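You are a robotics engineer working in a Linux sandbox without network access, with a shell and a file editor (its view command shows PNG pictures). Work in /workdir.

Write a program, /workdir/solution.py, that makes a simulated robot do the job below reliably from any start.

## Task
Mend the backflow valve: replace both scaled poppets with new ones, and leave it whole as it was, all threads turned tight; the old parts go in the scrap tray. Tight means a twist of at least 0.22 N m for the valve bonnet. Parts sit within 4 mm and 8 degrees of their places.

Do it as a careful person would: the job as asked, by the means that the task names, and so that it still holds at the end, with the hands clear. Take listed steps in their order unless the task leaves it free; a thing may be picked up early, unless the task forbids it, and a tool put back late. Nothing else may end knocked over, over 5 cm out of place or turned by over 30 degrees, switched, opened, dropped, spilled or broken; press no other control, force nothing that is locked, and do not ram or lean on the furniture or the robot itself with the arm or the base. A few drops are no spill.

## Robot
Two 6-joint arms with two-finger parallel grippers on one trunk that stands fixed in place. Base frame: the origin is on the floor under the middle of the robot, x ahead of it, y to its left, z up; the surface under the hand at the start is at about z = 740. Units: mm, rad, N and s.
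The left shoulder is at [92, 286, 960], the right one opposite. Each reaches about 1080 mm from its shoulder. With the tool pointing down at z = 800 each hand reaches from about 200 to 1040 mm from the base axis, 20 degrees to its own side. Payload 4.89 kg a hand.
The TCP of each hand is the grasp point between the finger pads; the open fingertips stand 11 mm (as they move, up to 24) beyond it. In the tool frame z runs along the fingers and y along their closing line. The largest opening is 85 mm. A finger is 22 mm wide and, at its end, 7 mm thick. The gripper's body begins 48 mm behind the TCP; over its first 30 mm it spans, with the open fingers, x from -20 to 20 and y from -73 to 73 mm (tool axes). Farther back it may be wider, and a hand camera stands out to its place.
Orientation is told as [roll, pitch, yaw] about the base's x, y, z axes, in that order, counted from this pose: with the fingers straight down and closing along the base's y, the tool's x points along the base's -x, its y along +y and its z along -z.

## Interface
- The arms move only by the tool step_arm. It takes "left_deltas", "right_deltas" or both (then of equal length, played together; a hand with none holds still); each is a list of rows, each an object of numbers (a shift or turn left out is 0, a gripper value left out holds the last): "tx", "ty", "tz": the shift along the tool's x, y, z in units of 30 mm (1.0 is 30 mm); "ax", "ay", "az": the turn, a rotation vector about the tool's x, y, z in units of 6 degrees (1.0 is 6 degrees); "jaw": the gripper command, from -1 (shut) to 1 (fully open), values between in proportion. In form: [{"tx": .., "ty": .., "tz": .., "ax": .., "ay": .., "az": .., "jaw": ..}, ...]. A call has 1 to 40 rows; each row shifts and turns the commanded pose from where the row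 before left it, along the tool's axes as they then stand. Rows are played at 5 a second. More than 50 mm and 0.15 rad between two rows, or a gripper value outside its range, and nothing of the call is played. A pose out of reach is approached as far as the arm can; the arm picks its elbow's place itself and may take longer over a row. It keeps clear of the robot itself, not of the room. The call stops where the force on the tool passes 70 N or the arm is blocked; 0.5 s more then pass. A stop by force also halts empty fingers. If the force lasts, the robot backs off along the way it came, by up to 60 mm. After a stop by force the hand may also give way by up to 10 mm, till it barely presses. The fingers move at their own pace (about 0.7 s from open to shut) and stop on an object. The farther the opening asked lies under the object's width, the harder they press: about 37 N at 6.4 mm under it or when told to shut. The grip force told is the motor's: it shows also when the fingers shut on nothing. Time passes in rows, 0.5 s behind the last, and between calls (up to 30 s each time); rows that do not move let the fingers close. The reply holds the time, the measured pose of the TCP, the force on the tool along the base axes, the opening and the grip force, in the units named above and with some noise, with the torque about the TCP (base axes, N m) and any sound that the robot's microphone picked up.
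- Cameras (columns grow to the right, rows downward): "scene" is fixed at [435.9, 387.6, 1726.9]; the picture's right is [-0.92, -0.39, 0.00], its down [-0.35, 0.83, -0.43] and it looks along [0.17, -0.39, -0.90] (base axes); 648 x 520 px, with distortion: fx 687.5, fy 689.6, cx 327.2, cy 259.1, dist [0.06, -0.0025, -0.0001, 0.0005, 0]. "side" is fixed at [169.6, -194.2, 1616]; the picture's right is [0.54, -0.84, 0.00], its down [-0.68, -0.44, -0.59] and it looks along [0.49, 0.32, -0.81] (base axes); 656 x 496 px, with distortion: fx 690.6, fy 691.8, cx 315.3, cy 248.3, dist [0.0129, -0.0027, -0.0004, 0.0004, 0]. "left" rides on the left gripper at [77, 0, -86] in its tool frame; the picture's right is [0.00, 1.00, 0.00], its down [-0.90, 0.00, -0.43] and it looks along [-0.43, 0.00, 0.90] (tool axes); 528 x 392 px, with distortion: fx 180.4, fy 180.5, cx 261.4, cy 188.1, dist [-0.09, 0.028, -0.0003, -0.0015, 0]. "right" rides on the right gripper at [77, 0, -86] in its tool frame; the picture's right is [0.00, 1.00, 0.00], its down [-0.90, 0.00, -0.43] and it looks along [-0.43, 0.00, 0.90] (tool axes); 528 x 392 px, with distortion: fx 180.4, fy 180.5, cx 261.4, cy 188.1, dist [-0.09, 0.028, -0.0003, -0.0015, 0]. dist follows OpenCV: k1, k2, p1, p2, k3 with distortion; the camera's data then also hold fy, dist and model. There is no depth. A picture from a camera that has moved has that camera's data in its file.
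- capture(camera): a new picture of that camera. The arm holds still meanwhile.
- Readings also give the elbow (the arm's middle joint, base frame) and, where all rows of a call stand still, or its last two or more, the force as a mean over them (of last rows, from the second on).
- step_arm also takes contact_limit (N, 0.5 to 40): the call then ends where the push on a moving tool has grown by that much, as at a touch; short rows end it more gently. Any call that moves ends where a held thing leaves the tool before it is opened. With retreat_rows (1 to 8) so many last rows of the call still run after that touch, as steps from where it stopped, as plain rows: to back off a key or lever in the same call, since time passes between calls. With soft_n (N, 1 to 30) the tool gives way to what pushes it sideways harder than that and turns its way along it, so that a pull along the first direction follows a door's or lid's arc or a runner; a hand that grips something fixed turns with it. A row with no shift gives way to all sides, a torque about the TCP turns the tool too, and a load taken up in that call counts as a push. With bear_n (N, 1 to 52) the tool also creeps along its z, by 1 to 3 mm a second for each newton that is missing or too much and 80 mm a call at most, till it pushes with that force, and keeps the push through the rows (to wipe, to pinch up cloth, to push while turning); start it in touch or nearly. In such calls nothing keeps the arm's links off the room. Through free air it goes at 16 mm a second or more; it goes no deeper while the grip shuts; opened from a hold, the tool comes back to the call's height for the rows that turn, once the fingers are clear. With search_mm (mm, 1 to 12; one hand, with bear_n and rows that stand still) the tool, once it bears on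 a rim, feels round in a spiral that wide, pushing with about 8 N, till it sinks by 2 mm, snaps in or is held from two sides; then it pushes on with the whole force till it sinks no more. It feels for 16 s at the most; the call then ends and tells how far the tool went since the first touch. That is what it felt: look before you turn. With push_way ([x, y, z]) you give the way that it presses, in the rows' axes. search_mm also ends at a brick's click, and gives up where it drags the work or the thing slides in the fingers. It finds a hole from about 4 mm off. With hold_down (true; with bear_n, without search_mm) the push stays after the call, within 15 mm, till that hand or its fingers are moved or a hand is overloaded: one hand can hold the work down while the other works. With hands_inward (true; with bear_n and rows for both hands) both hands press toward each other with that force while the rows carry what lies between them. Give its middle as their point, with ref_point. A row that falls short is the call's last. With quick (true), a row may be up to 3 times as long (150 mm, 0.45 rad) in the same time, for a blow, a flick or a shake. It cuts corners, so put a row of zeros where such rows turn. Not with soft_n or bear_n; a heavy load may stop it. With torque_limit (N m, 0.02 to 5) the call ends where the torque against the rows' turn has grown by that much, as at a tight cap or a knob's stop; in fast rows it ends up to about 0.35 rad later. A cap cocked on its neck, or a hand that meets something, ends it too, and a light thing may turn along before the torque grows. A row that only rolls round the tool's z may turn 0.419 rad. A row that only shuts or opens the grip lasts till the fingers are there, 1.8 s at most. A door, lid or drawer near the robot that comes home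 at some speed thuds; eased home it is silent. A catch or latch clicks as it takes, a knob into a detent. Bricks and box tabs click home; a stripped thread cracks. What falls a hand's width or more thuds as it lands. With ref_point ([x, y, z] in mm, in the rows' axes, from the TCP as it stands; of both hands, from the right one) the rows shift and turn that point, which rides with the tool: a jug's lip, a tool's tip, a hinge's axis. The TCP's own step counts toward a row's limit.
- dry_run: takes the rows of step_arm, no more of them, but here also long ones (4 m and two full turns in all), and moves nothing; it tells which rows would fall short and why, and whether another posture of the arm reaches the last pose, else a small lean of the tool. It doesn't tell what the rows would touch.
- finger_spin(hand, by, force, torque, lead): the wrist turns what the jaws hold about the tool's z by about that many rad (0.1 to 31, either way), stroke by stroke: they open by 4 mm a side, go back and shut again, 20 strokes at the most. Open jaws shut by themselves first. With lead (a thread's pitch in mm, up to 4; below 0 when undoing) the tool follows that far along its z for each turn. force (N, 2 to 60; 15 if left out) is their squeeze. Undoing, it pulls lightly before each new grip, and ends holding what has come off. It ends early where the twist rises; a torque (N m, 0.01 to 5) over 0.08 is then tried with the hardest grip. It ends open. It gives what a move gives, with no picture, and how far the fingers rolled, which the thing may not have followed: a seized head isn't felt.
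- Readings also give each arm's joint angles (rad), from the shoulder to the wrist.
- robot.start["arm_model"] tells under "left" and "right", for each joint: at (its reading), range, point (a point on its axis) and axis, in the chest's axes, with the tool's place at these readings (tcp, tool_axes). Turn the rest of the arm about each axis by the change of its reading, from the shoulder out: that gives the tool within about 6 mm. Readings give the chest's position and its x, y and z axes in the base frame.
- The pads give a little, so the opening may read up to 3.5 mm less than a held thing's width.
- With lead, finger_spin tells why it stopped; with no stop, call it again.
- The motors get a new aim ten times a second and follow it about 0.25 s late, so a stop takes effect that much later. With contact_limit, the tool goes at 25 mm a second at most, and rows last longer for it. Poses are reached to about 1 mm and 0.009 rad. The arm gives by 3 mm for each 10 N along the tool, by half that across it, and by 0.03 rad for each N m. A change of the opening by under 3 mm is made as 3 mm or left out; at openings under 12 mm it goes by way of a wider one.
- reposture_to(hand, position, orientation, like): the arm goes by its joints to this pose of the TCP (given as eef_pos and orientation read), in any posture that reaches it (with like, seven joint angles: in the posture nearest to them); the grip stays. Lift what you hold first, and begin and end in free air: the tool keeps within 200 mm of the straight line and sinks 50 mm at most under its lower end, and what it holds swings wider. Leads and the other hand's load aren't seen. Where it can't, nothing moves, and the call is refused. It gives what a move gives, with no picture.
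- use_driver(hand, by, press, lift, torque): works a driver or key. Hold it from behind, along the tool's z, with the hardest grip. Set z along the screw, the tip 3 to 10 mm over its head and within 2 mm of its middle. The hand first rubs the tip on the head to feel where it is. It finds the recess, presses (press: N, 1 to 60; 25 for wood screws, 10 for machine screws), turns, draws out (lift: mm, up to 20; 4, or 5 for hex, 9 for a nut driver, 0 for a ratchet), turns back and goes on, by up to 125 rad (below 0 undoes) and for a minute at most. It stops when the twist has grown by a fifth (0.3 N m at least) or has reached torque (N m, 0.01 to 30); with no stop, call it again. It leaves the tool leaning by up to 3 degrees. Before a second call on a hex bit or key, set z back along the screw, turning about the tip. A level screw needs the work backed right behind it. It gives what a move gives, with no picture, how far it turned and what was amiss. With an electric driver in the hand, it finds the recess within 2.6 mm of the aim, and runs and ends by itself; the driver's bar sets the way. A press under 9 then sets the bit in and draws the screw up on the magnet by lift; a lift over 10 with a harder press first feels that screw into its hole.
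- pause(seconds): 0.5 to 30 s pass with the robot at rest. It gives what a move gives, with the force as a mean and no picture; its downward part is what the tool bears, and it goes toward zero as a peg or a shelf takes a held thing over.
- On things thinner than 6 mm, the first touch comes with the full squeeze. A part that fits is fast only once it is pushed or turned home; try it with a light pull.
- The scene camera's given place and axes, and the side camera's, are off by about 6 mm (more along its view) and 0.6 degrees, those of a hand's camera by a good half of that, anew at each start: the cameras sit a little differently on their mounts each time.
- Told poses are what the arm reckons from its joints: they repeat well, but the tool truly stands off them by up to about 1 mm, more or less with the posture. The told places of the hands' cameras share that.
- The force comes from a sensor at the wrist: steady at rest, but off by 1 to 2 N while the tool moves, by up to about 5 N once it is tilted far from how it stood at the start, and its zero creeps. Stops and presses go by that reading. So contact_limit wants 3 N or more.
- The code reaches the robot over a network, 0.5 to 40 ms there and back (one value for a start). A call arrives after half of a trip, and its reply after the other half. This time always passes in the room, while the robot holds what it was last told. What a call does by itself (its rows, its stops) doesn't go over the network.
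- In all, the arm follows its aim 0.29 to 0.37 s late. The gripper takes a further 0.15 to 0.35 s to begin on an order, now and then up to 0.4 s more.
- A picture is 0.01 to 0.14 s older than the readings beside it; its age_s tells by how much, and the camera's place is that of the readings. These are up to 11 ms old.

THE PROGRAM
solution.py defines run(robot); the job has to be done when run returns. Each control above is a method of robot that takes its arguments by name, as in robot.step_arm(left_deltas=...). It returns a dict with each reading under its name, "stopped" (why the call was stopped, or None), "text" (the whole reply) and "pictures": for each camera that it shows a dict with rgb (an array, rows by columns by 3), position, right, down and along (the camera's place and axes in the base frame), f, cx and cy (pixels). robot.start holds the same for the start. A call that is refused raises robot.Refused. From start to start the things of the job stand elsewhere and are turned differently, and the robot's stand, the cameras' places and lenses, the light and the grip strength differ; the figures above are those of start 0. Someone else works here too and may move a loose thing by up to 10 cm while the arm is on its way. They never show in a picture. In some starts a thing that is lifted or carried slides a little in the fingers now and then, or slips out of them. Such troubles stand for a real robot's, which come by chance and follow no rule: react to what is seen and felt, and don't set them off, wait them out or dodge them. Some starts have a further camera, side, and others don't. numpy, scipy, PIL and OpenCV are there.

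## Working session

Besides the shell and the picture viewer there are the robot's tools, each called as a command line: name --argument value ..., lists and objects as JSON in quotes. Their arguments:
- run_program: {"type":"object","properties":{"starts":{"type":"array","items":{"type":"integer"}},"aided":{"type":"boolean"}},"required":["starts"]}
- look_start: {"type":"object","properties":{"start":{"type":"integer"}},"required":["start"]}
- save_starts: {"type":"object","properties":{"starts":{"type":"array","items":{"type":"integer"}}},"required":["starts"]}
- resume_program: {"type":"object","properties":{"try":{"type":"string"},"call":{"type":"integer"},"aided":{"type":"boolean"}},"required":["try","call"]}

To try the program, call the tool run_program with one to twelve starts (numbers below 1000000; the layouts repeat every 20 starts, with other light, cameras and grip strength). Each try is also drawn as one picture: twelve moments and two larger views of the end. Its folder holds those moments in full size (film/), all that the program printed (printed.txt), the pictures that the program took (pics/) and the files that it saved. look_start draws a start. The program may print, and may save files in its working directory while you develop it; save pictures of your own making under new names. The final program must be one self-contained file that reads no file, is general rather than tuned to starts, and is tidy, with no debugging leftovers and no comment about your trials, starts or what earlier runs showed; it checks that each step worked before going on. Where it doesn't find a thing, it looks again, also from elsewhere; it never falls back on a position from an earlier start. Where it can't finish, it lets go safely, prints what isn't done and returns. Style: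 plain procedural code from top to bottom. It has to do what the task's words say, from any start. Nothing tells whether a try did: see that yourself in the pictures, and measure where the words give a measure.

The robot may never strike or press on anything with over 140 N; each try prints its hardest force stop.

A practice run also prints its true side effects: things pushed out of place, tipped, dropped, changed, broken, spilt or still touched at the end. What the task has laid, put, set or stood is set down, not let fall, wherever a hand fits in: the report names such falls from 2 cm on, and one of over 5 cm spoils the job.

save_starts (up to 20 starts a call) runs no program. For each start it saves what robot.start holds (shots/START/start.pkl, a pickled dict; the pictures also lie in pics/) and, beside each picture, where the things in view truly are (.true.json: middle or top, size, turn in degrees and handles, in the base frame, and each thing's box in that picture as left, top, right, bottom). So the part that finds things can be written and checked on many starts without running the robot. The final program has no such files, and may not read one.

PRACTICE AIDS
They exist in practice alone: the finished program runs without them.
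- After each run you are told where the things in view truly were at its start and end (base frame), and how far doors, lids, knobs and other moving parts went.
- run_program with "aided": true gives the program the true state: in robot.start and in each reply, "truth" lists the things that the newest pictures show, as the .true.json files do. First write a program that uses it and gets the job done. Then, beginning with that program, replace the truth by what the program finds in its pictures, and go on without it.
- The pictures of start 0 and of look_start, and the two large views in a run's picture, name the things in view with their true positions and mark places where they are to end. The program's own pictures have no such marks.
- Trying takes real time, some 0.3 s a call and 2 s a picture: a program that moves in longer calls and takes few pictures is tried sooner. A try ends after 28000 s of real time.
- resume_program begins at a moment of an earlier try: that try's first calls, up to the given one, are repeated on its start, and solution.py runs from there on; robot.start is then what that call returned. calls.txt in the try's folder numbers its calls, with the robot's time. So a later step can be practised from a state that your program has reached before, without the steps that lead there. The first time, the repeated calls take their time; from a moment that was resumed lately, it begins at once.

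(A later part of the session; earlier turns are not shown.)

```bash
cd /workdir; ls; ls tmp runs; wc -l tmp/main.py; sed -n 1,400p tmp/main.py
```

```text
pics
runs
shots
solution.py
start0
tmp
runs:
002_start0
003_start0
004_start0
005_start0
006_start20
006_start40
007_start1
007_start10
007_start11
007_start12
007_start2
007_start3
007_start4
007_start5
007_start6
007_start7
007_start8
007_start9
008_start2

tmp:
aid.py
base.py
c.png
c2.png
cal.pkl
crop.py
e1.py
e2.py
e3.py
e4.py
e5.py
g.png
g2.png
grid.py
ld.py
m_left.png
m_right.png
m_scene.png
m_side.png
main.py
mont.py
o1
o2
t1.py
t2.py
t3.py
t4.py
t4b.py
t5.py
t6.py
vis.py
vis2.py
1029 tmp/main.py
"""Mend the backflow valve: open both chambers, scrap the scaled poppets, fit new ones, close it tight.

Lengths are in mm, angles in rad. A part's pose q is [x, y, z of its foot, azimuth, tilt, spin].
"""
import cv2
import numpy as np
from scipy.ndimage import gaussian_filter1d
from scipy.optimize import least_squares
from scipy.spatial.transform import Rotation as Rot

TABLE = 740.0
CARRY = TABLE + 188             # a held part clears the valve
HIGH = TABLE + 310              # the fingers clear the leaflet
SIDE = {'left': 1, 'right': -1}
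CELL = 4.0
MAP_X, MAP_Y = np.meshgrid(np.arange(100, 1100, CELL), np.arange(-750, 750, CELL), indexing='ij')
FLAT = np.pi / 3                # from one flat of the bonnet's hexagon to the next
PITCH = 2.0
TIGHT = 0.35                    # N m, well over the 0.22 asked for

# Colours as ranges of log(red / green) and log(blue / green), counted from the mat's.
BRASS = (0.05, 1.1, -2.0, -0.12)
WHITE = (0.07, 0.4, -0.06, 0.36)
BROWN = (0.28, 0.85, -0.4, 0.05)
BLUE = (-2.0, 0.15, 0.3, 3.0)
RED = (0.8, 3.0, -0.3, 0.4)

S = {}


class Trouble(Exception):
    """A step went wrong in a way that another attempt may mend."""


class Unfinished(Exception):
    """The job cannot go on."""


def solid(sides, *rings):
    """Corners of a convex solid about z, from its rings (radius, height)."""
    a = np.arange(sides) * 2 * np.pi / sides
    return np.vstack([np.c_[r * np.cos(a), r * np.sin(a), np.full(sides, z)] for r, z in rings])


CAP = [solid(6, (22.5, 55.4), (21.1, 56.9))]
STEM = [solid(16, (6, 50), (6, 66))]
POPPET = [solid(24, (16, 6), (16, 8)), solid(16, (6.1, 8), (6.1, 66.5))]

# hold: TCP over the foot; width: between the pads; seat, entry: the foot's height over the table
# when the part is home and just before it goes in; lying: its tilt and its grasp place on its side.
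KINDS = {
    'bonnet': dict(shape=[solid(24, (26.3, 0), (26.3, 14)), solid(6, (22.5, 14), (22.5, 55.4), (21.1, 56.9))],
                   colour=BRASS, height=58, hold=50, width=39, opening=56, seat=68, entry=128, lying=(1.70, 38)),
    'retainer': dict(shape=[solid(24, (13.3, 0), (13.3, 12))],
                     colour=BLUE, height=12, hold=25, width=26.5, opening=45, seat=92, entry=119, lying=(1.57, 6)),
    'spring': dict(shape=[solid(16, (9.6, 1.5), (9.6, 37.2))],
                   colour=WHITE, height=40, hold=48, width=20.4, opening=40, seat=52, entry=119, lying=(1.57, 24)),
    'old poppet': dict(shape=POPPET,
                       colour=BROWN, height=68, hold=66, width=12, opening=35, seat=44, entry=80, lying=(1.73, 42)),
    'new poppet': dict(shape=POPPET,
                       colour=WHITE, height=68, hold=66, width=12, opening=35, seat=44, entry=80, lying=(1.73, 42)),
}


# ---------------------------------------------------------------- moving the arms

def wrap(angle, period=2 * np.pi):
    return (angle + period / 2) % period - period / 2


def down(yaw=0.0, lean=0.0):
    """Fingers down and turned by yaw; a positive lean raises the camera's side."""
    return Rot.from_euler('yz', [lean, yaw]).as_matrix() @ np.diag([-1.0, 1.0, -1.0])


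def pose(hand):
    now = S['now']
    return np.array(now[hand + '_eef_pos'], float), Rot.from_euler('xyz', now[hand + '_orientation']).as_matrix() @ down()


def yaw_of(hand):
    """The hand's yaw, counted through the wrist's whole range."""
    joints = S['now'][hand + '_joint angles']
    rough = SIDE[hand] * (joints[6] - joints[0])
    return rough + wrap(S['now'][hand + '_orientation'][2] - rough)


def wrist_room(hand):
    """How far the wrist can still yaw, either way."""
    turned = SIDE[hand] * S['now'][hand + '_joint angles'][6]
    return -3.0 - turned, 3.0 - turned


def row(shift, turn):
    return dict(zip(('tx', 'ty', 'tz', 'ax', 'ay', 'az'), map(float, np.r_[shift / 30, turn / np.radians(6)])))


def play(hand, rows, p1, R1, follow=0.0, **options):
    """Run rows that end at p1, R1; keep track of the commanded pose and of what the hand holds."""
    p0 = S['aim'][hand][0]
    for first in range(0, len(rows), 40):
        S['now'] = S['robot'].step_arm(**{hand + '_deltas': rows[first:first + 40]}, **options)
        if S['now']['stopped']:
            break
    stopped = S['now']['stopped'] or ''
    p, R = pose(hand)
    skew = Rot.from_matrix(R @ R1.T).as_rotvec()
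    S['wanted'][hand] = R1
    if stopped and 'contact_limit' in options and 'line' in stopped:
        way = (p1 - p0) / np.linalg.norm(p1 - p0)
        S['aim'][hand] = p0 + way * ((p - p0) @ way), R1
    elif stopped or np.linalg.norm(p - p1) > 4 or np.linalg.norm(skew) > 0.03:
        S['aim'][hand] = p, R
    else:
        S['aim'][hand] = p1 + follow * (p - p1), Rot.from_rotvec(0.6 * follow * skew).as_matrix() @ R1
    held = S['held']
    if held and held['hand'] == hand and ('left the tool' in stopped or S['now'][hand + '_grip_width'] < held['width'] - 9):
        lose(hand)
    if stopped and not options:
        raise Trouble('the arm was stopped: ' + stopped)
    return bool(stopped)


def lose(hand):
    part, S['held'] = S['held']['part'], None
    xy = pose(hand)[0][:2]
    part['in valve'] = np.linalg.norm(xy - S['chambers'][hand][part['chamber']]) < 20
    part['q'] = upright(xy)
    S['now'] = S['robot'].pause(seconds=3)
    raise Trouble('the %s slipped out of the fingers' % part['kind'])


def move(hand, p1, R1=None, opening=None, touch=None):
    """Go straight to a pose; with touch, go gently and tell whether something was met."""
    p0, R0 = S['aim'][hand]
    p1 = np.array(p1, float)
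    R1 = S['wanted'][hand] if R1 is None else R1
    turn = Rot.from_matrix(R0.T @ R1).as_rotvec()
    length = np.linalg.norm(p1 - p0)
    n = max(1, int(np.ceil(max(length / (4 if touch else 45), np.linalg.norm(turn) / 0.14))))
    s = np.linspace(0, 1, n + 1)
    if length / n > 10:
        s = np.r_[s[:-1], 1 - 0.3 / n, 1 - 0.05 / n, 1]
    rows = [row((R0 @ Rot.from_rotvec(turn * a).as_matrix()).T @ (p1 - p0) * (b - a), turn * (b - a))
            for a, b in zip(s, s[1:])]
    if opening is not None:
        rows[0]['jaw'] = opening / 42.5 - 1
    if touch:
        return play(hand, rows, p1, R1, contact_limit=touch)
    return play(hand, rows, p1, R1, follow=0.25)


def twist(hand, angle, rise=0.0, per_row=0.41, **options):
    """Yaw the upright hand about its own axis."""
    p, R = S['aim'][hand]
    n = max(1, int(np.ceil(abs(angle) / per_row)))
    rows = [row(np.array([0, 0, -rise / n]), np.array([0, 0, -angle / n]))] * n
    yaw = Rot.from_matrix(R @ down()).as_euler('xyz')[2] + angle
    stopped = play(hand, rows, p + [0, 0, rise], Rot.from_euler('z', angle).as_matrix() @ R, **options)
    S['wanted'][hand] = down(yaw_of(hand) if stopped else yaw)
    return stopped


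def jaws(hand, opening):
    S['now'] = S['robot'].step_arm(**{hand + '_deltas': [{'jaw': opening / 42.5 - 1}]})
    return S['now'][hand + '_grip_width']


def rise(hand, z=CARRY):
    """Go straight up, then set the hand upright."""
    p = S['aim'][hand][0]
    if p[2] < z - 3:
        move(hand, [p[0], p[1], z])
    if S['wanted'][hand][2, 2] > -0.99:
        move(hand, S['aim'][hand][0], down(yaw_of(hand)))


def travel(hand, xy, z=CARRY, yaw=0.0, opening=None):
    """Bring the upright hand to a place, over everything on the way, with the other hand at rest."""
    if S['working'] not in (None, hand):
        rest(S['working'])
    S['working'] = hand
    path = np.linspace(S['aim'][hand][0][:2], xy, 40)
    near = cv2.dilate((heights() > 200).astype(np.uint8), np.ones((21, 21)))
    level = HIGH if at_cells(near, path).any() else CARRY
    rise(hand, level)
    if abs(yaw - yaw_of(hand)) > 0.7:
        twist(hand, np.clip(yaw - yaw_of(hand), *wrist_room(hand)))
    move(hand, [*xy, max(z, level)], down(yaw), opening)
    if z < level:
        move(hand, [*xy, z], down(yaw))


def rest(hand):
    S['working'] = None
    rise(hand)
    if abs(yaw_of(hand)) > 0.7:
        twist(hand, -yaw_of(hand))
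    p = S['aim'][hand][0]
    move(hand, [p[0] - 20, p[1], max(p[2], TABLE + 260)], down())
    move(hand, [430, 520 * SIDE[hand], HIGH], down())
    S['working'] = None


def hand_for(xy):
    """The left hand, unless the place is far to the right."""
    return 'left' if xy[1] > -170 and (xy[1] > 0 or np.hypot(xy[0] - 92, xy[1] - 286) < 770) else 'right'


def in_reach(hand, *poses):
    p0, R0 = S['aim'][hand]
    rows = []
    for p, R in poses:
        rows.append(row(R0.T @ (np.array(p) - p0), Rot.from_matrix(R0.T @ R).as_rotvec()))
        p0, R0 = np.array(p), R
    return 'every row is in reach' in S['robot'].dry_run(**{hand + '_deltas': rows})['text']


# ---------------------------------------------------------------- pictures and the map of the table

def remount(view, m):
    """Shift the camera by m[:3] and turn it by m[3:] / 500, both in its own axes."""
    return dict(view, at=view['at'] + view['axes'] @ m[:3], axes=view['axes'] @ Rot.from_rotvec(m[3:] / 500).as_matrix())


def project(view, points):
    d = (points - view['at']) @ view['axes'] @ view['K'].T
    return np.clip(d[..., :2] / np.maximum(d[..., 2:], 1), -3000, 3000)


def ground(view, pixels, z):
    """Where the rays of these pixels meet the level z."""
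    pixels = np.asarray(pixels, float)
    d = np.concatenate([pixels, np.ones(pixels.shape[:-1] + (1,))], -1) @ np.linalg.inv(view['K']).T @ view['axes'].T
    return view['at'] + d * (z - view['at'][2]) / np.minimum(d[..., 2:], -1e-3)


def from_above(view, image, z=TABLE, x=MAP_X, y=MAP_Y):
    """The image laid onto the level z."""
    u = project(view, np.stack([x, y, np.full(x.shape, z)], -1)).astype(np.float32)
    return cv2.remap(image.astype(np.float32), u[..., 0], u[..., 1], cv2.INTER_LINEAR)


def silhouette(view, solids):
    mask = np.zeros(view['rgb'].shape[:2], np.uint8)
    for points in solids:
        cv2.fillConvexPoly(mask, cv2.convexHull(np.round(project(view, points) * 8).astype(np.int32)), 1, shift=3)
    return mask > 0


def grow(mask, pixels):
    return cv2.dilate(mask.astype(np.uint8), np.ones((2 * pixels + 1,) * 2)) > 0


def coloured(view, colour):
    red, blue = view['tint'][..., 0], view['tint'][..., 1]
    return (red > colour[0]) & (red < colour[1]) & (blue > colour[2]) & (blue < colour[3]) & view['seen'] & ~view['mat']


def look(camera):
    """Take a picture, straighten it, tell mat from things, and bring the map up to date."""
    picture = S['robot'].capture(camera=camera)['pictures'][camera]
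    K = np.array([[picture['f'], 0, picture['cx']], [0, picture.get('fy', picture['f']), picture['cy']], [0, 0, 1]])
    rgb = cv2.undistort(np.ascontiguousarray(picture['rgb']), K, np.array(picture.get('dist', np.zeros(5)), float))
    view = dict(camera=camera, rgb=rgb.astype(np.float32), K=K, at=np.array(picture['position'], float),
                axes=np.array([picture['right'], picture['down'], picture['along']], float).T)
    view = remount(view, S['mount'].get(camera, np.zeros(6)))
    logs = np.log(cv2.GaussianBlur(view['rgb'], (0, 0), 0.6) + 4)
    tint = logs[..., [0, 2]] - logs[..., [1]]
    green = (tint[..., 0] < -0.08) & (tint[..., 1] < 0) & (logs[..., 1] > 4)
    if green.mean() < 0.01:
        raise Trouble('the %s camera does not see the mat' % camera)
    view['tint'] = tint - np.median(tint[green], axis=0)
    view['mat'] = (np.linalg.norm(view['tint'], axis=2) < 0.11) & (logs[..., 1] > 3.7)
    mat = np.exp(np.median(logs[green], axis=0))
    shade = (view['rgb'] @ mat / (mat @ mat))[..., None] * mat
    view['ink'] = (2 * (view['rgb'] - 0.6 * shade)).astype(np.float32)     # shadows count for less than colours
    view['seen'] = ~grow(rgb.max(2) == 0, 1) if camera not in SIDE else np.ones(green.shape, bool)
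    if camera in SIDE:
        p, R = pose(camera)
        view['seen'][int(project(view, p + R @ [11, 0, 24])[1]) - 8:] = False
        if S['held'] and S['held']['hand'] == camera:
            view['seen'] &= ~grow(silhouette(view, [S['held']['points'] @ R.T + p]), 8)
    if camera in SIDE or not S['mapped']:
        reach = np.hypot(MAP_X - view['at'][0], MAP_Y - view['at'][1]) < 1.3 * (view['at'][2] - TABLE)
        cells = reach & (from_above(view, view['seen']) > 0.99)
        S['busy'][cells] = from_above(view, cv2.medianBlur(view['mat'].astype(np.uint8), 3))[cells] < 0.5
    return view


def at_cells(image, points):
    i = np.clip(np.round((points[:, 0] - MAP_X[0, 0]) / CELL).astype(int), 0, MAP_X.shape[0] - 1)
    j = np.clip(np.round((points[:, 1] - MAP_Y[0, 0]) / CELL).astype(int), 0, MAP_X.shape[1] - 1)
    return image[i, j]


def heights():
    """How high things may stand on each cell of the map."""
    return np.maximum(S['busy'] * np.where(S['large'], 270, 70), S['necks'] * 122)


def shows(view, mask, centre, radius):
    """The share of a level disc's visible area that the mask covers."""
    disc = silhouette(view, [solid(24, (radius, 0)) + centre]) & view['seen']
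    return mask[disc].mean() if disc.sum() > 10 else 0.0


def blobs(view, colour, hidden, gap=1):
    """Patches of a colour that stand on the mat or in the tray; pictures on the leaflet do not."""
    mask = (coloured(view, colour) & ~hidden).astype(np.uint8)
    mask = cv2.morphologyEx(mask, cv2.MORPH_CLOSE, np.ones((2 * gap + 1,) * 2))
    mask = cv2.morphologyEx(mask, cv2.MORPH_OPEN, np.ones((3, 3)))
    floor = view['mat'] | coloured(view, RED)
    count, labels, stats, _ = cv2.connectedComponentsWithStats(mask)
    for label in np.flatnonzero(stats[1:count, cv2.CC_STAT_AREA] >= 25) + 1:
        blob = np.zeros_like(mask)
        cv2.drawContours(blob, cv2.findContours((labels == label).astype(np.uint8), cv2.RETR_EXTERNAL,
                                                cv2.CHAIN_APPROX_SIMPLE)[0], -1, 1, -1)
        ring = grow(blob, 7) & ~grow(blob, 3) & view['seen'] & ~hidden
        if ring.any() and floor[ring].mean() > 0.45:
            yield blob > 0


# ---------------------------------------------------------------- finding the parts

def upright(xy, z=TABLE, yaw=0.0):
    return np.array([xy[0], xy[1], z, yaw, 0.0, 0.0])


def placed(points, q):
    return np.asarray(points) @ Rot.from_euler('ZYZ', q[3:]).as_matrix().T + q[:3]


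def corners(kind):
    return np.vstack(KINDS[kind]['shape'] + [np.zeros((1, 3))])


def middle(kind, q):
    return placed([0, 0, KINDS[kind]['height'] / 2], q)[:2]


def outline(view, shape, q):
    """Points along the shape's outline in this view, in the part's axes, and their outward normals."""
    pixels = [project(view, placed(points, q)).astype(np.float32) for points in shape]
    hulls = [cv2.convexHull(u, returnPoints=False)[:, 0] for u in pixels]
    spots, normals = [], []
    for k, (points, u, hull) in enumerate(zip(shape, pixels, hulls)):
        others = [pixels[j][hulls[j]] for j in range(len(shape)) if j != k]
        for a, b in zip(hull, np.roll(hull, -1)):
            side = u[b] - u[a]
            length = max(np.hypot(*side), 1e-6)
            n = max(1, int(length / 1.5))
            for s in (np.arange(n) + 0.5) / n:
                if all(cv2.pointPolygonTest(other, tuple(map(float, u[a] + s * side)), True) < -1 for other in others):
                    spots.append(points[a] + s * (points[b] - points[a]))
                    normals.append([side[1] / length, -side[0] / length])
    return np.array(spots), np.array(normals)


def edges(view, shape, q, reach, above):
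    """For each outline point, the strongest edge nearby along its normal, and a weight for it."""
    points, normals = outline(view, shape, q)
    points, normals = points[points[:, 2] > above], normals[points[:, 2] > above]
    u = project(view, placed(points, q))
    t = np.arange(-reach - 2, reach + 2.01, 0.2)
    lines = (u[:, None] + t[:, None] * normals[:, None]).astype(np.float32)
    profile = cv2.remap(view['ink'], lines[..., 0], lines[..., 1], cv2.INTER_CUBIC, borderMode=cv2.BORDER_REPLICATE)
    slope = 5 * np.linalg.norm(gaussian_filter1d(profile, 3, axis=1, order=1), axis=2)
    peaks = np.where((slope >= np.roll(slope, 1, 1)) & (slope > np.roll(slope, -1, 1)), slope, 0)
    best = np.argmax(peaks * np.exp(-0.5 * (t / reach) ** 2), axis=1)
    strength = peaks[np.arange(len(u)), best]
    return points, normals, u + t[best][:, None] * normals, np.where(strength > 5, np.minimum(strength / 20, 1), 0)


def refine(views, shape, q, free, above=-1.0, reaches=(4, 3, 2, 1.5)):
    """Fit the free entries of q to the edges; give q and the share of the outline that agrees."""
    q = np.array(q, float)
    start = q[free]
    for reach in reaches:
        found = [edges(view, shape, q, reach, above) for view in views]
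        weights = np.concatenate([f[3] for f in found])

        def misfit(values):
            q[free] = values
            return np.concatenate([((project(view, placed(f[0], q)) - f[2]) * f[1]).sum(1) for view, f in zip(views, found)])

        errors = misfit(least_squares(lambda values: np.r_[misfit(values) * weights, 0.02 * (values - start)], q[free],
                                      loss='cauchy', f_scale=max(reach / 4, 0.7), x_scale='jac', max_nfev=12).x)
    return q, float(((np.abs(errors) < 0.9) & (weights > 0)).mean())


def free_entries(kind, q):
    if q[4] == 0 or q[4] == np.pi:
        return [0, 1, 3] if kind == 'bonnet' else [0, 1]
    return [0, 1, 3, 5] if kind == 'bonnet' else [0, 1, 3]


def centre_of(mask):
    moments = cv2.moments(mask.astype(np.uint8))
    return np.array([moments['m10'], moments['m01']]) / max(moments['m00'], 1)
```

```bash
cd /workdir; sed -n 400,900p tmp/main.py
```

```text
    return np.array([moments['m10'], moments['m01']]) / max(moments['m00'], 1)


def lay_over(view, kind, blob, visible, angles):
    """Rest a part with these angles on the table under the blob; give its overlap with it and its pose."""
    q = np.r_[0.0, 0.0, 0.0, angles]
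    q[2] = TABLE - placed(corners(kind), q)[:, 2].min()
    level = placed([0, 0, KINDS[kind]['height'] / 2], q)[2]
    target = ground(view, centre_of(blob), level)[:2]
    q[:2] = target - middle(kind, q)
    for step in range(3):
        whole = silhouette(view, [placed(points, q) for points in KINDS[kind]['shape']])
        mask = whole & visible
        if mask.sum() <= 0.35 * whole.sum():
            return 0.0, q
        if step < 2:
            q[:2] += target - ground(view, centre_of(mask), level)[:2]
    return (mask & blob).sum() / (mask | blob).sum(), q


def find(view, kind):
    """The poses of all parts of a kind that this view shows on the table, standing or fallen."""
    spec = KINDS[kind]
    hidden = grow(silhouette(view, S['valve']), 1 if view['camera'] in SIDE else 6)
    visible = view['seen'] & ~hidden
    turns = np.arange(6) * np.pi / 6 - np.pi / 2
    hexagon = (0, FLAT / 3, -FLAT / 3) if kind == 'bonnet' else (0,)
    attitudes = [[(a, 0, 0) for a in hexagon], [(a, spec['lying'][0], FLAT / 2) for a in turns]]
    if len(spec['shape']) > 1:
        attitudes.append([(a + np.pi, spec['lying'][0], FLAT / 2) for a in turns])
    if kind == 'bonnet':
        attitudes.append([(a, np.pi, 0) for a in hexagon])
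    poses = []
    for blob in blobs(view, spec['colour'], hidden):
        if lay_over(view, kind, blob, visible, (0, 0, 0))[0] < 0.2:
            continue
        choices = []
        for angles in attitudes:
            overlap, q = max((lay_over(view, kind, blob, visible, a) for a in angles), key=lambda r: r[0])
            if overlap > 0.4:
                q, fit = refine([view], spec['shape'], q, free_entries(kind, q))
                mask = silhouette(view, [placed(points, q) for points in spec['shape']]) & visible
                overlap = (mask & blob).sum() / (mask | blob).sum()
                choices.append((overlap + fit + 0.05 * (q[4] == 0), overlap, q))
        if choices:
            score, overlap, q = max(choices, key=lambda c: c[0])
            if overlap > 0.45 and score > 1.05:
                poses.append(q)
    return poses


def sighting(view, part):
    """The part's pose in this view: the nearest of its kind that is not known to be another part."""
    kind = part['kind']
    others = [middle(p['kind'], p['q']) for p in S['parts']
              if p is not part and not p['in valve'] and KINDS[p['kind']]['colour'] == KINDS[kind]['colour']]
    last = middle(kind, part['q'])
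    choices = []
    for q in find(view, kind):
        distance = np.linalg.norm(middle(kind, q) - last)
        if all(np.linalg.norm(middle(kind, q) - other) > min(25, distance) for other in others):
            choices.append((distance, q))
    return min(choices, key=lambda c: c[0])[1] if choices else None


def viewpoints(xy, hand=None):
    """Views in search of a thing last seen at xy: from close by, from higher up, then all over the table."""
    for z in (CARRY, HIGH):
        travel(hand or hand_for(xy), xy, z)
        yield look(S['working'])
    rest(S['working'])
    for camera in S['fixed cameras']:
        yield look(camera)
    places = [(x, y) for x in (400, 580, 760) for y in (-480, -240, 0, 240, 480)]
    for place in sorted(places, key=lambda p: (hand_for(p) != hand_for(xy), np.linalg.norm(np.subtract(p, xy)))):
        if hand in (None, hand_for(place)):
            travel(hand_for(place), place, TABLE + 260)
            yield look(S['working'])


def locate(part):
    """Find the part on the table and end with a hand above it; give that hand's view, or None."""
    kind = part['kind']
    for view in viewpoints(middle(kind, part['q'])):
        q = sighting(view, part)
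        if q is None:
            continue
        xy = middle(kind, q)
        hand = hand_for(xy)
        if view['camera'] != hand or np.linalg.norm(pose(hand)[0] - [*xy, CARRY]) > 20:
            travel(hand, xy)
            view = look(hand)
            q = sighting(view, part)
        if q is not None:
            part['q'] = q
            return view
    return None


def find_valve(view):
    """The valve's middle and the direction of its pipe, or None."""
    best = None
    for blob in blobs(view, BRASS, np.zeros_like(view['seen']), gap=7):
        points = ground(view, np.argwhere(blob)[:, ::-1], TABLE + 45)[:, :2]
        centre = points.mean(0)
        axes = np.linalg.eigh(np.cov(points.T))[1].T[::-1]
        spread = (points - centre) @ axes.T
        length, width = np.ptp(spread, axis=0)
        if 270 < length < 400 and width < 150 and (best is None or length > best[0]):
            centre = centre + axes[0] * (spread[:, 0].min() + spread[:, 0].max()) / 2
            best = length, centre, axes[0] * np.sign(axes[0, 1])
    return best and best[1:]


def set_valve(centre, along):
    """Note where the valve is: boxes round its plate, its pipe and its chambers."""
    across = np.array([along[1], -along[0]])
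    S['valve'] = [np.array([[*(centre + a * length * along + b * width * across), TABLE + z]
                            for a in (-1, 1) for b in (-1, 1) for z in (0, top)])
                  for length, width, top in ((138, 54, 10), (172, 26, 65), (52, 58, 50), (66, 27, 120))]
    offset = np.stack([MAP_X, MAP_Y], -1) - centre
    S['necks'] = (np.abs(offset @ along) < 72) & (np.abs(offset @ across) < 33)


def find_tray(view):
    """The middle of the tray's red and the best place on it for a poppet, or None."""
    red = from_above(view, coloured(view, RED), TABLE + 25) > 0.5
    room = CELL * cv2.distanceTransform(cv2.medianBlur(red.astype(np.uint8), 3), cv2.DIST_L2, 5)
    if room.max() < 30:
        return None
    best = np.unravel_index(np.argmax(np.minimum(room, 46) - 0.02 * MAP_Y * (room > 0) - 99 * (room < 30)), room.shape)
    return np.array([MAP_X[room > 20].mean(), MAP_Y[room > 20].mean()]), np.array([MAP_X[best], MAP_Y[best]])


def see_cap(hand, xy, levels):
    """The pose of the bonnet that sits on the valve near xy, from two views, or None."""
    views = []
    for ahead in (50, 0):
        place = [xy[0] + ahead, xy[1]]
        if views:
            move(hand, [*place, TABLE + 162])
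        else:
            travel(hand, place, TABLE + 162, opening=KINDS['bonnet']['opening'])
        views.insert(0, look(hand))
    starts = [upright(np.add(xy, shift), TABLE + level, yaw) for level in levels for yaw in (0, FLAT / 3, -FLAT / 3)
              for shift in ((0, 0), (5, 0), (-5, 0), (0, 5), (0, -5))]
    q = max((refine(views, CAP, q, [0, 1, 3], reaches=(6, 3)) for q in starts), key=lambda r: r[1])[0]
    q, fit = refine(views, CAP, q, [0, 1, 2, 3])
    brass = shows(dict(views[1], seen=np.ones_like(views[1]['seen'])), views[1]['tint'][..., 1] < BRASS[3], q[:3] + [0, 0, 57], 17)
    return (q, views[0]) if fit > 0.6 and brass > 0.8 else (None, views[0])


# ---------------------------------------------------------------- getting ready

def match_marks(views, centre, reach):
    """Pairs of pixels at which two views show the same mark on the mat."""
    x, y = np.meshgrid(centre[0] + np.arange(-240, 241.0), centre[1] + np.arange(-280, 281.0), indexing='ij')
    maps, clear, pairs = [], [], []
    for view in views:
        grey = from_above(view, np.log(view['rgb'].sum(2) + 10), TABLE, x, y)
        maps.append(cv2.GaussianBlur(grey, (0, 0), 1.2) - cv2.GaussianBlur(grey, (0, 0), 4))
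        mat = from_above(view, cv2.medianBlur(view['mat'].astype(np.uint8), 5), TABLE, x, y)
        clear.append(np.pad(cv2.erode(mat, np.ones((41, 41)))[32:-32, 32:-32] > 0.5, 32))
    for a in range(len(views)):
        for b in range(a + 1, len(views)):
            marks = cv2.goodFeaturesToTrack(maps[a], 40, 0.02, 15, mask=(clear[a] & clear[b]).astype(np.uint8), blockSize=9)
            for j, i in [] if marks is None else marks[:, 0].astype(int):
                k = 14 + reach
                score = cv2.matchTemplate(maps[b][i - k:i + k + 1, j - k:j + k + 1],
                                          maps[a][i - 14:i + 15, j - 14:j + 15], cv2.TM_CCOEFF_NORMED)
                peak = np.unravel_index(score.argmax(), score.shape)
                if score.max() > 0.7 and 0 < min(peak) and max(peak) < 2 * reach:
                    cuts = score[peak[0] - 1:peak[0] + 2, peak[1]], score[peak[0], peak[1] - 1:peak[1] + 2]
                    shift = [n - reach + (c[0] - c[2]) / (2 * (c[0] - 2 * c[1] + c[2]) - 1e-9) for n, c in zip(peak, cuts)]
                    mark = np.array([x[i, j], y[i, j], TABLE])
                    pairs.append((a, b, *project(views[a], mark), *project(views[b], mark + [*shift, 0])))
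    return np.array(pairs).reshape(-1, 6)


def calibrate(hand):
    """Find how the hand's camera really sits: the marks on the mat must coincide in all its views."""
    for centre in ((450, 170 * SIDE[hand]), (430, 330 * SIDE[hand]), (480, 30 * SIDE[hand])):
        views = []
        for dx, dy, z, yaw in ((30, 0, 270, 0), (20, -70, 150, 0), (20, 70, 150, 0), (0, 0, 150, 1.57),
                               (0, 0, 150, -1.57), (90, 0, 150, 0)):
            place = [centre[0] + dx, centre[1] + dy]
            if not views:
                travel(hand, place, TABLE + z, opening=85)
            elif abs(yaw - yaw_of(hand)) > 0.7:
                twist(hand, yaw - yaw_of(hand))
            move(hand, [*place, TABLE + z], down(yaw))
            views.append(look(hand))
        mount = np.zeros(6)
        for reach in (16, 3):
            pairs = match_marks([remount(view, mount) for view in views], centre, reach)

            def gaps(m):
                gap = np.zeros((len(pairs), 3))
                for k, view in enumerate(remount(view, m) for view in views):
                    gap[pairs[:, 0] == k] += ground(view, pairs[pairs[:, 0] == k, 2:4], TABLE)
                    gap[pairs[:, 1] == k] -= ground(view, pairs[pairs[:, 1] == k, 4:6], TABLE)
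                return np.r_[gap[:, :2].ravel(), m / 10]

            mount = least_squares(gaps, mount, loss='soft_l1', f_scale=0.5).x
        if len(pairs) >= 40 and np.median(np.abs(gaps(mount))) < 0.5:
            S['mount'][hand] = mount
            return
    raise Unfinished('the %s camera could not be calibrated' % hand)


def survey():
    """With the arms aside, map the table and find the valve and the tray."""
    for hand in SIDE:
        rest(hand)
    scene = look('scene')
    S['mapped'] = True
    valve = tray = None
    for view in [scene] if find_valve(scene) and find_tray(scene) else viewpoints(np.array([600.0, 0.0])):
        valve, tray = valve or find_valve(view), tray or find_tray(view)
        if valve and tray:
            break
    else:
        raise Unfinished('the valve or the scrap tray was not found')
    set_valve(*valve)
    S['tray'] = tray[0]
    things = ~scene['mat'] & scene['seen'] & ~grow(coloured(scene, RED), 5) & ~grow(silhouette(scene, S['valve']), 10)
    things = cv2.morphologyEx((from_above(scene, things) > 0.5).astype(np.uint8), cv2.MORPH_OPEN, np.ones((15, 15)))
    S['large'] = grow(things, 3)
    return scene, valve[0]


def measure_chambers(hand, centre):
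    """Where this hand sees the two chambers, and how high their tight bonnets stand."""
    for z in (TABLE + 240, TABLE + 200, TABLE + 270):
        travel(hand, centre + [60, 0], z)
        valve = find_valve(look(hand))
        if valve is None:
            continue
        caps = [see_cap(hand, valve[0] + 39 * side * valve[1], [62]) for side in (-1, 1)]
        if all(q is not None for q, view in caps):
            first, second = [refine([view], CAP, upright(q, TABLE + 62, q[3]), [0, 1, 3])[0][:2] for q, view in caps]
            S['chambers'][hand] = [first, second]
            S['tight level'][hand] = [q[2] for q, view in caps]
            set_valve((first + second) / 2, (second - first) / np.linalg.norm(second - first))
            return
    raise Unfinished('the bonnets were not found')


# ---------------------------------------------------------------- taking and setting down

def crowding(p, R, opening, tops):
    """How many points of the hand, in this pose, may meet something on the table."""
    fingers = [(x, side * (opening / 2 + y), z) for side in (-1, 1) for x in (-11, 0, 11)
               for y, z in ((1, 21), (8, 21), (14, 0), (22, -25), (32, -50))]
    camera = [(x, y, z) for x in (60, 77, 95) for y in (-22, 0, 22) for z in (-72, -100)]
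    points = np.vstack([fingers, camera, solid(12, (45, -90), (45, -150), (55, -210), (60, -280))]) @ R.T + p
    return int((points[:, 2] < TABLE + at_cells(tops, points) - 1).sum())


def heights_round(view, part):
    """The map without the part itself."""
    own = grow(silhouette(view, [placed(points, part['q']) for points in KINDS[part['kind']]['shape']]), 2)
    return heights() * (from_above(view, own) < 0.5)


def grasp(hand, part, expected=None):
    """Shut the fingers on the part and note how it sits in them."""
    p, R = pose(hand)
    width = jaws(hand, 0)
    if width < 5 or (expected and abs(width - expected) > 3):
        jaws(hand, KINDS[part['kind']]['opening'])
        raise Trouble('the fingers did not close on the %s' % part['kind'])
    points = (placed(corners(part['kind']), part['q']) - p) @ R
    points[:, 1] -= (points[:, 1].min() + points[:, 1].max()) / 2
    S['held'] = dict(hand=hand, part=part, width=width, points=points)


def holding_pose(target, R):
    """The TCP's place that puts the held part's lowest point at the target's level, its middle over it."""
    points = S['held']['points'] @ R.T
    return np.array(target) - [*points[:, :2].mean(0), points[:, 2].min()]


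def release(hand, q, in_valve=False):
    held, S['held'] = S['held'], None
    held['part'].update({'q': q, 'in valve': in_valve})
    jaws(hand, max(KINDS[held['part']['kind']]['opening'], held['width'] + 17))


def free_spot(hand, R):
    """A bare place on the mat, on the near side of the valve, where the held part can be set down."""
    chamber = S['chambers'][hand][S['held']['part']['chamber']]
    room = CELL * cv2.distanceTransform((~S['busy']).astype(np.uint8), cv2.DIST_L2, 5)
    tops = heights()
    wanted = chamber + [-150, 80 * SIDE[hand]]
    cost = np.hypot(MAP_X - wanted[0], MAP_Y - wanted[1]) + 12 * np.maximum(62 - room, 0)
    cost[(room < 40) | (MAP_X < 350) | (MAP_X > chamber[0] - 60) | (MAP_Y * SIDE[hand] < -130)] = np.inf
    for _ in range(60):
        best = np.unravel_index(np.argmin(cost), cost.shape)
        if np.isinf(cost[best]):
            break
        xy = np.array([MAP_X[best], MAP_Y[best]])
        p = holding_pose([*xy, TABLE + 3], R)
        if not crowding(p, R, S['held']['width'] + 17, tops) and (R[2, 2] < -0.99 or in_reach(hand, ([*p[:2], CARRY], R), (p, R))):
            return xy
        cost[np.hypot(MAP_X - xy[0], MAP_Y - xy[1]) < 25] = np.inf
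    raise Trouble('there is no free place on the table')


def put_on_table(hand, yaw=0.0, lean=0.0):
    """Set the held part down on a place that a fresh picture shows to be bare."""
    part, R = S['held']['part'], down(yaw, lean)
    for _ in range(4):
        xy = free_spot(hand, R)
        travel(hand, xy + 30 * np.array([np.cos(yaw), np.sin(yaw)]), yaw=yaw)
        view = look(hand)
        if shows(view, view['mat'], [*xy, TABLE], 38) > 0.97:
            break
    else:
        raise Trouble('the places on the table were taken')
    p = holding_pose([*xy, TABLE], R)
    move(hand, [*p[:2], CARRY], R)
    move(hand, p + [0, 0, 22])
    move(hand, p - [0, 0, 12], touch=4)
    release(hand, upright(xy))
    move(hand, S['aim'][hand][0] - 45 * R[:, 2])
    rise(hand)
    q = sighting(look(hand), part)
    if q is not None:
        part['q'] = q
    return True


def stand_up(hand, part, view):
    """Turn a fallen part a quarter turn toward upright, or first lay it where there is room for that."""
    q, spec = part['q'], KINDS[part['kind']]
    tops = heights_round(view, part)
    inverted = q[4] == np.pi
    point = placed([0, 0, 9 if inverted else spec['lying'][1]], q)
    opening = 70 if inverted else spec['width'] + 24
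    azimuth = np.pi / 2 * SIDE[hand] if inverted else wrap(q[3])
    grasps = [(azimuth, 0.96, point, opening)] if 0.8 < abs(azimuth) < 2.0 else []
    grasps += [(yaw, 0.0, point, opening) for yaw in (azimuth, wrap(azimuth + np.pi)) if abs(yaw) < 2.0]
    grasps += [(yaw, 0.0, placed([0, 0, spec['height'] / 2], q), min(spec['height'] + 24, 85))
               for yaw in (wrap(azimuth + np.pi / 2), wrap(azimuth - np.pi / 2)) if abs(yaw) < 2.0 and not inverted]
    choices = []
    for rank, (yaw, lean, point, opening) in enumerate(grasps):
        R = down(yaw, lean)
        depth = min(12, (point[2] - TABLE - 3 - 11 * np.sin(lean)) / np.cos(lean))
        p = point + (depth - 22) * R[:, 2]
        crowd = crowding(p, R, opening, tops) + crowding(p + [0, 0, 30], R, opening, tops)
        if not lean or (not crowd and in_reach(hand, ([*p[:2], CARRY], R), (p, R))):
            choices.append((2 * crowd + rank, yaw, lean, p, opening))
    _, yaw, lean, p, opening = min(choices, key=lambda c: c[0])
    travel(hand, p[:2], yaw=yaw, opening=opening)
    move(hand, [*p[:2], CARRY], down(yaw, lean))
    move(hand, p + [0, 0, 65])
    if move(hand, p, touch=6):
        if pose(hand)[0][2] > p[2] + 16:
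            raise Trouble('the fingers met something beside the fallen %s' % part['kind'])
        move(hand, S['aim'][hand][0] + [0, 0, 2])
    grasp(hand, part)
    rise(hand)
    if lean:
        put_on_table(hand, np.pi / 2 * np.sign(yaw), -min(q[4] - lean, 0.78))
    else:
        put_on_table(hand, yaw + wrap(np.pi / 2 - azimuth, np.pi) if abs(wrap(yaw - azimuth, np.pi)) > 0.1
                     else np.pi / 2 * (1 if yaw > 0 else -1))


def take_from_table(part):
    kind, spec = part['kind'], KINDS[part['kind']]
    for _ in range(6):
        view = locate(part)
        if view is None:
            part['in valve'] = True
            raise Trouble('the %s is not on the table' % kind)
        hand, q = view['camera'], part['q']
        if q[4] == 0:
            break
        print('the %s has fallen over: standing it up' % kind)
        stand_up(hand, part, view)
    else:
        raise Trouble('the %s does not stand' % kind)
    tops = heights_round(view, part)
    yaws = wrap(q[3], FLAT) + FLAT * np.arange(-1, 2) if kind == 'bonnet' else np.arange(-3, 4) * np.pi / 6
    yaw = min(yaws, key=lambda a: abs(a) + crowding(q[:3] + [0, 0, spec['hold']], down(a), spec['opening'], tops))
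    if abs(yaw) > 0.7:
        twist(hand, yaw - yaw_of(hand))
    move(hand, q[:3] + [0, 0, spec['height'] + 45], down(yaw), spec['opening'])
    close, fit = refine([look(hand)], spec['shape'], q, free_entries(kind, q))
    if fit < 0.45 or np.linalg.norm(close[:2] - q[:2]) > 5:
        raise Trouble('the %s is no longer where it was' % kind)
    part['q'] = close
    R = down(yaw + (wrap(close[3] - yaw, FLAT) if kind == 'bonnet' else 0))
    if move(hand, close[:3] + [0, 0, spec['hold']], R, touch=6) and pose(hand)[0][2] > TABLE + spec['hold'] + 4:
        raise Trouble('the fingers met something beside the %s' % kind)
    last, fit = refine([look(hand)], spec['shape'], close, [0, 1])
    if fit < 0.3 or np.linalg.norm(last[:2] - close[:2]) > 2.5:
        raise Trouble('the %s is no longer between the fingers' % kind)
    grasp(hand, part, spec['width'])


def take_from_valve(part):
    hand, spec = 'left', KINDS[part['kind']]
    xy = S['chambers'][hand][part['chamber']]
    part['q'] = upright(xy, TABLE + spec['seat'])
    travel(hand, xy, TABLE + 150, opening=spec['opening'])
    part['in valve'] = False
    if move(hand, [*xy, part['q'][2] + spec['hold']], touch=6):
        raise Trouble('the fingers met something over the chamber')
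    grasp(hand, part, spec['width'])


def put_in_tray(hand):
    part = S['held']['part']
    for view in viewpoints(S['tray'] + [45, 0], hand):
        tray = find_tray(view)
        if tray and (view['camera'] != hand or np.linalg.norm(tray[0] - S['tray']) > 30):
            S['tray'] = tray[0]
            travel(hand, S['tray'] + [45, 0])
            tray = find_tray(look(hand))
        if tray:
            break
    else:
        raise Unfinished('the scrap tray was not found')
    floor = np.r_[tray[1], TABLE + 4]
    p = holding_pose(floor, down())
    travel(hand, p[:2], p[2] + 32)
    view = look(hand)
    if shows(view, coloured(view, RED), floor, 26) < 0.8:
        raise Trouble('the tray is no longer under the hand')
    if not move(hand, p - [0, 0, 8], touch=4) or pose(hand)[0][2] > p[2] + 12:
        raise Trouble("the poppet did not come down on the tray's floor")
    release(hand, upright(floor))
    rise(hand)
    view = look(hand)
    return shows(view, coloured(view, RED), floor, 34) > 0.4


def put_in_valve(hand):
    """Lower the held poppet, spring or retainer to its seat, and check that it is there."""
    part = S['held']['part']
    kind, spec, index = part['kind'], KINDS[part['kind']], part['chamber']
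    chamber = S['chambers'][hand][index]
    p = holding_pose([*(chamber + S['stem'][index]), TABLE + spec['seat']], down())
    travel(hand, p[:2], p[2] + spec['entry'] - spec['seat'])
    if np.linalg.norm(pose(hand)[0][:2] - p[:2]) > 0.7:
        move(hand, [*p[:2], S['aim'][hand][0][2] - 2])
    for attempt in range(3):
        move(hand, [*(S['aim'][hand][0][:2] if attempt else p[:2]), p[2] - 5], touch=4)
        if pose(hand)[0][2] < p[2] + 3 or attempt == 2:
            break
        S['now'] = S['robot'].step_arm(**{hand + '_deltas': [{}] * 3}, bear_n=5, search_mm=3)
        S['aim'][hand] = pose(hand)[0], S['aim'][hand][1]
        move(hand, S['aim'][hand][0] + [0, 0, 1])
    if abs(pose(hand)[0][2] - p[2]) > 3:
        rise(hand)
        put_on_table(hand)
        raise Trouble('the %s did not go home' % kind)
    release(hand, upright(chamber, TABLE + spec['seat']), in_valve=True)
    move(hand, [*chamber, TABLE + 157])
    view = look(hand)
    stem, fit = refine([view], STEM, upright(chamber, TABLE + KINDS['new poppet']['seat']), [0, 1], above=52)
    if kind == 'retainer':
        return shows(view, coloured(view, BLUE), [*chamber, TABLE + 104], 13) > 0.3
    if fit > 0.45 and np.linalg.norm(stem[:2] - chamber) < 3:
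        S['stem'][index] = stem[:2] - chamber
    return shows(view, coloured(view, WHITE), [*(chamber + S['stem'][index]), TABLE + 110], 4) > 0.5


# ---------------------------------------------------------------- the bonnets' threads

def grip_cap(hand, q, way):
    """Come down round the bonnet's hexagon with the wrist wound back for a turn this way (+1 undoes)."""
    low, high = wrist_room(hand)
    turn = wrap(q[3] - yaw_of(hand), FLAT)
    turn += FLAT * (np.ceil((low - turn) / FLAT) if way > 0 else np.floor((high - turn) / FLAT))
    yaw = yaw_of(hand) + turn
    twist(hand, turn)
    if move(hand, q[:3] + [0, 0, KINDS['bonnet']['hold']], down(yaw), touch=8):
        raise Trouble('the fingers met the top of the bonnet')


def wind_back(hand, way):
    """Let go of the hexagon, turn back by whole flats and take it again."""
    jaws(hand, KINDS['bonnet']['opening'])
    low, high = wrist_room(hand)
    twist(hand, FLAT * (np.ceil(low / FLAT) if way > 0 else np.floor(high / FLAT)))
    if abs(jaws(hand, 0) - KINDS['bonnet']['width']) > 7:
        jaws(hand, KINDS['bonnet']['opening'])
        raise Trouble('the fingers lost the hexagon')


def unscrew(part):
    """Undo the bonnet stroke by stroke, till a light pull lifts it."""
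    hand = 'left'
    q = see_cap(hand, S['chambers'][hand][part['chamber']], [62, 70])[0]
    if q is None:
        part['in valve'] = False
        raise Trouble('the bonnet is not on its neck')
```

```bash
cd /workdir; sed -n 900,1100p tmp/main.py; grep -n "def unscrew" tmp/main.py
```

```text
        raise Trouble('the bonnet is not on its neck')
    grip_cap(hand, q, 1)
    jaws(hand, 0)
    for stroke in range(10):
        if stroke:
            wind_back(hand, 1)
        angle = wrist_room(hand)[1]
        twist(hand, angle, PITCH * angle / (2 * np.pi), torque_limit=3)
        p = S['aim'][hand][0]
        if not move(hand, p + [0, 0, 8], touch=10):
            break
        move(hand, p)
    else:
        jaws(hand, KINDS['bonnet']['opening'])
        raise Unfinished('the bonnet does not come off')
    part.update({'q': upright(pose(hand)[0], pose(hand)[0][2] - KINDS['bonnet']['hold'], yaw_of(hand)), 'in valve': False})
    grasp(hand, part)


def screw_on(hand):
    """Set the held bonnet on its neck, see that it sits true, turn it home and prove it tight."""
    part, spec = S['held']['part'], KINDS['bonnet']
    chamber = S['chambers'][hand][part['chamber']]
    p = holding_pose([*chamber, TABLE + spec['seat']], down())
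    travel(hand, p[:2])
    move(hand, p - [0, 0, 8], touch=5)
    if pose(hand)[0][2] > p[2] + 14:
        rise(hand)
        put_on_table(hand)
        raise Trouble('the bonnet did not come down on its neck')
    release(hand, upright(chamber, TABLE + spec['seat']), in_valve=True)
    q = see_cap(hand, chamber, [spec['seat']])[0]
    tight_level = S['tight level'][hand][part['chamber']]
    if q is None or np.linalg.norm(q[:2] - chamber) > 2.5 or q[2] > tight_level + 8:
        raise Trouble('the bonnet does not sit true on its neck')
    grip_cap(hand, upright(chamber, q[2], q[3]), -1)
    jaws(hand, 0)
    for stroke in range(8):
        if stroke:
            wind_back(hand, -1)
        angle = wrist_room(hand)[0]
        if twist(hand, angle, PITCH * angle / (2 * np.pi), torque_limit=0.25):
            break
    torque = 0.0
    for _ in range(3):
        if wrist_room(hand)[0] > -0.9:
            wind_back(hand, -1)
        if twist(hand, -0.7, per_row=0.03, torque_limit=0.6):
            twist(hand, -0.02)
            torque = S['now'][hand + '_torque'][2]
            if torque > TIGHT:
                break
    jaws(hand, spec['opening'])
    q = see_cap(hand, chamber, [62])[0]
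    if torque < TIGHT or q is None or q[2] > tight_level + 2:
        raise Trouble('the bonnet did not turn home')
    print('bonnet %d is tight at %.2f N m' % (part['chamber'] + 1, torque))
    return True


# ---------------------------------------------------------------- the job

def transfer(part, put):
    """Take the part from wherever it is and put it away, beginning again after any mishap."""
    for _ in range(8):
        try:
            if not S['held']:
                if not part['in valve']:
                    take_from_table(part)
                elif part['kind'] == 'bonnet':
                    unscrew(part)
                else:
                    take_from_valve(part)
            if put(S['held']['hand']):
                return
            print('the %s is not seen in its place' % part['kind'])
        except Trouble as trouble:
            print(trouble)
    raise Unfinished('the %s of chamber %d could not be handled' % (part['kind'], part['chamber'] + 1))


def prepare():
    """Find everything and measure the valve with both hands before it is opened."""
    scene, centre = survey()
    poppets = find(scene, 'new poppet')
    poppets += [upright(centre + [0, -200 - 100 * k]) for k in range(2)]
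    for kind in KINDS:
        for index in (0, 1):
            S['parts'].append({'kind': kind, 'chamber': index, 'in valve': kind != 'new poppet', 'q': poppets[index]})
    for hand in ('right', 'left'):
        calibrate(hand)
        measure_chambers(hand, centre)
        for part in S['parts']:
            if part['kind'] == 'new poppet' and hand_for(part['q']) == hand and locate(part) is None:
                raise Unfinished('a new poppet was not found')


def leave():
    """Set down whatever is held and take the hands away."""
    try:
        if S['held']:
            put_on_table(S['held']['hand'])
        if S['working']:
            rest(S['working'])
    except (Trouble, S['robot'].Refused) as trouble:
        print('while clearing the hands:', trouble)


def run(robot):
    S.clear()
    S.update({'robot': robot, 'now': robot.start, 'held': None, 'working': None, 'mapped': False,
              'mount': {}, 'chambers': {}, 'tight level': {}, 'parts': [], 'stem': [np.zeros(2), np.zeros(2)],
              'busy': np.ones(MAP_X.shape, bool), 'large': np.zeros(MAP_X.shape, bool), 'necks': np.zeros(MAP_X.shape, bool),
              'fixed cameras': [camera for camera in robot.start['pictures'] if camera not in SIDE]})
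    S['aim'] = {hand: pose(hand) for hand in SIDE}
    S['wanted'] = {hand: down() for hand in SIDE}
    steps = [('bonnet', put_on_table), ('retainer', put_on_table), ('spring', put_on_table), ('old poppet', put_in_tray),
             ('new poppet', put_in_valve), ('spring', put_in_valve), ('retainer', put_in_valve), ('bonnet', screw_on)]
    left_to_do = [(kind, index, put) for kind, put in steps for index in (0, 1)]
    try:
        prepare()
        while left_to_do:
            kind, index, put = left_to_do[0]
            transfer(next(p for p in S['parts'] if p['kind'] == kind and p['chamber'] == index), put)
            left_to_do.pop(0)
        print('the valve is mended')
    except (Unfinished, Trouble, robot.Refused) as reason:
        print('stopped:', reason)
        print('not done:', '; '.join('%s %d: %s' % (kind, index + 1, put.__name__.replace('_', ' ')) for kind, index, put in left_to_do))
    leave()
894:def unscrew(part):
```

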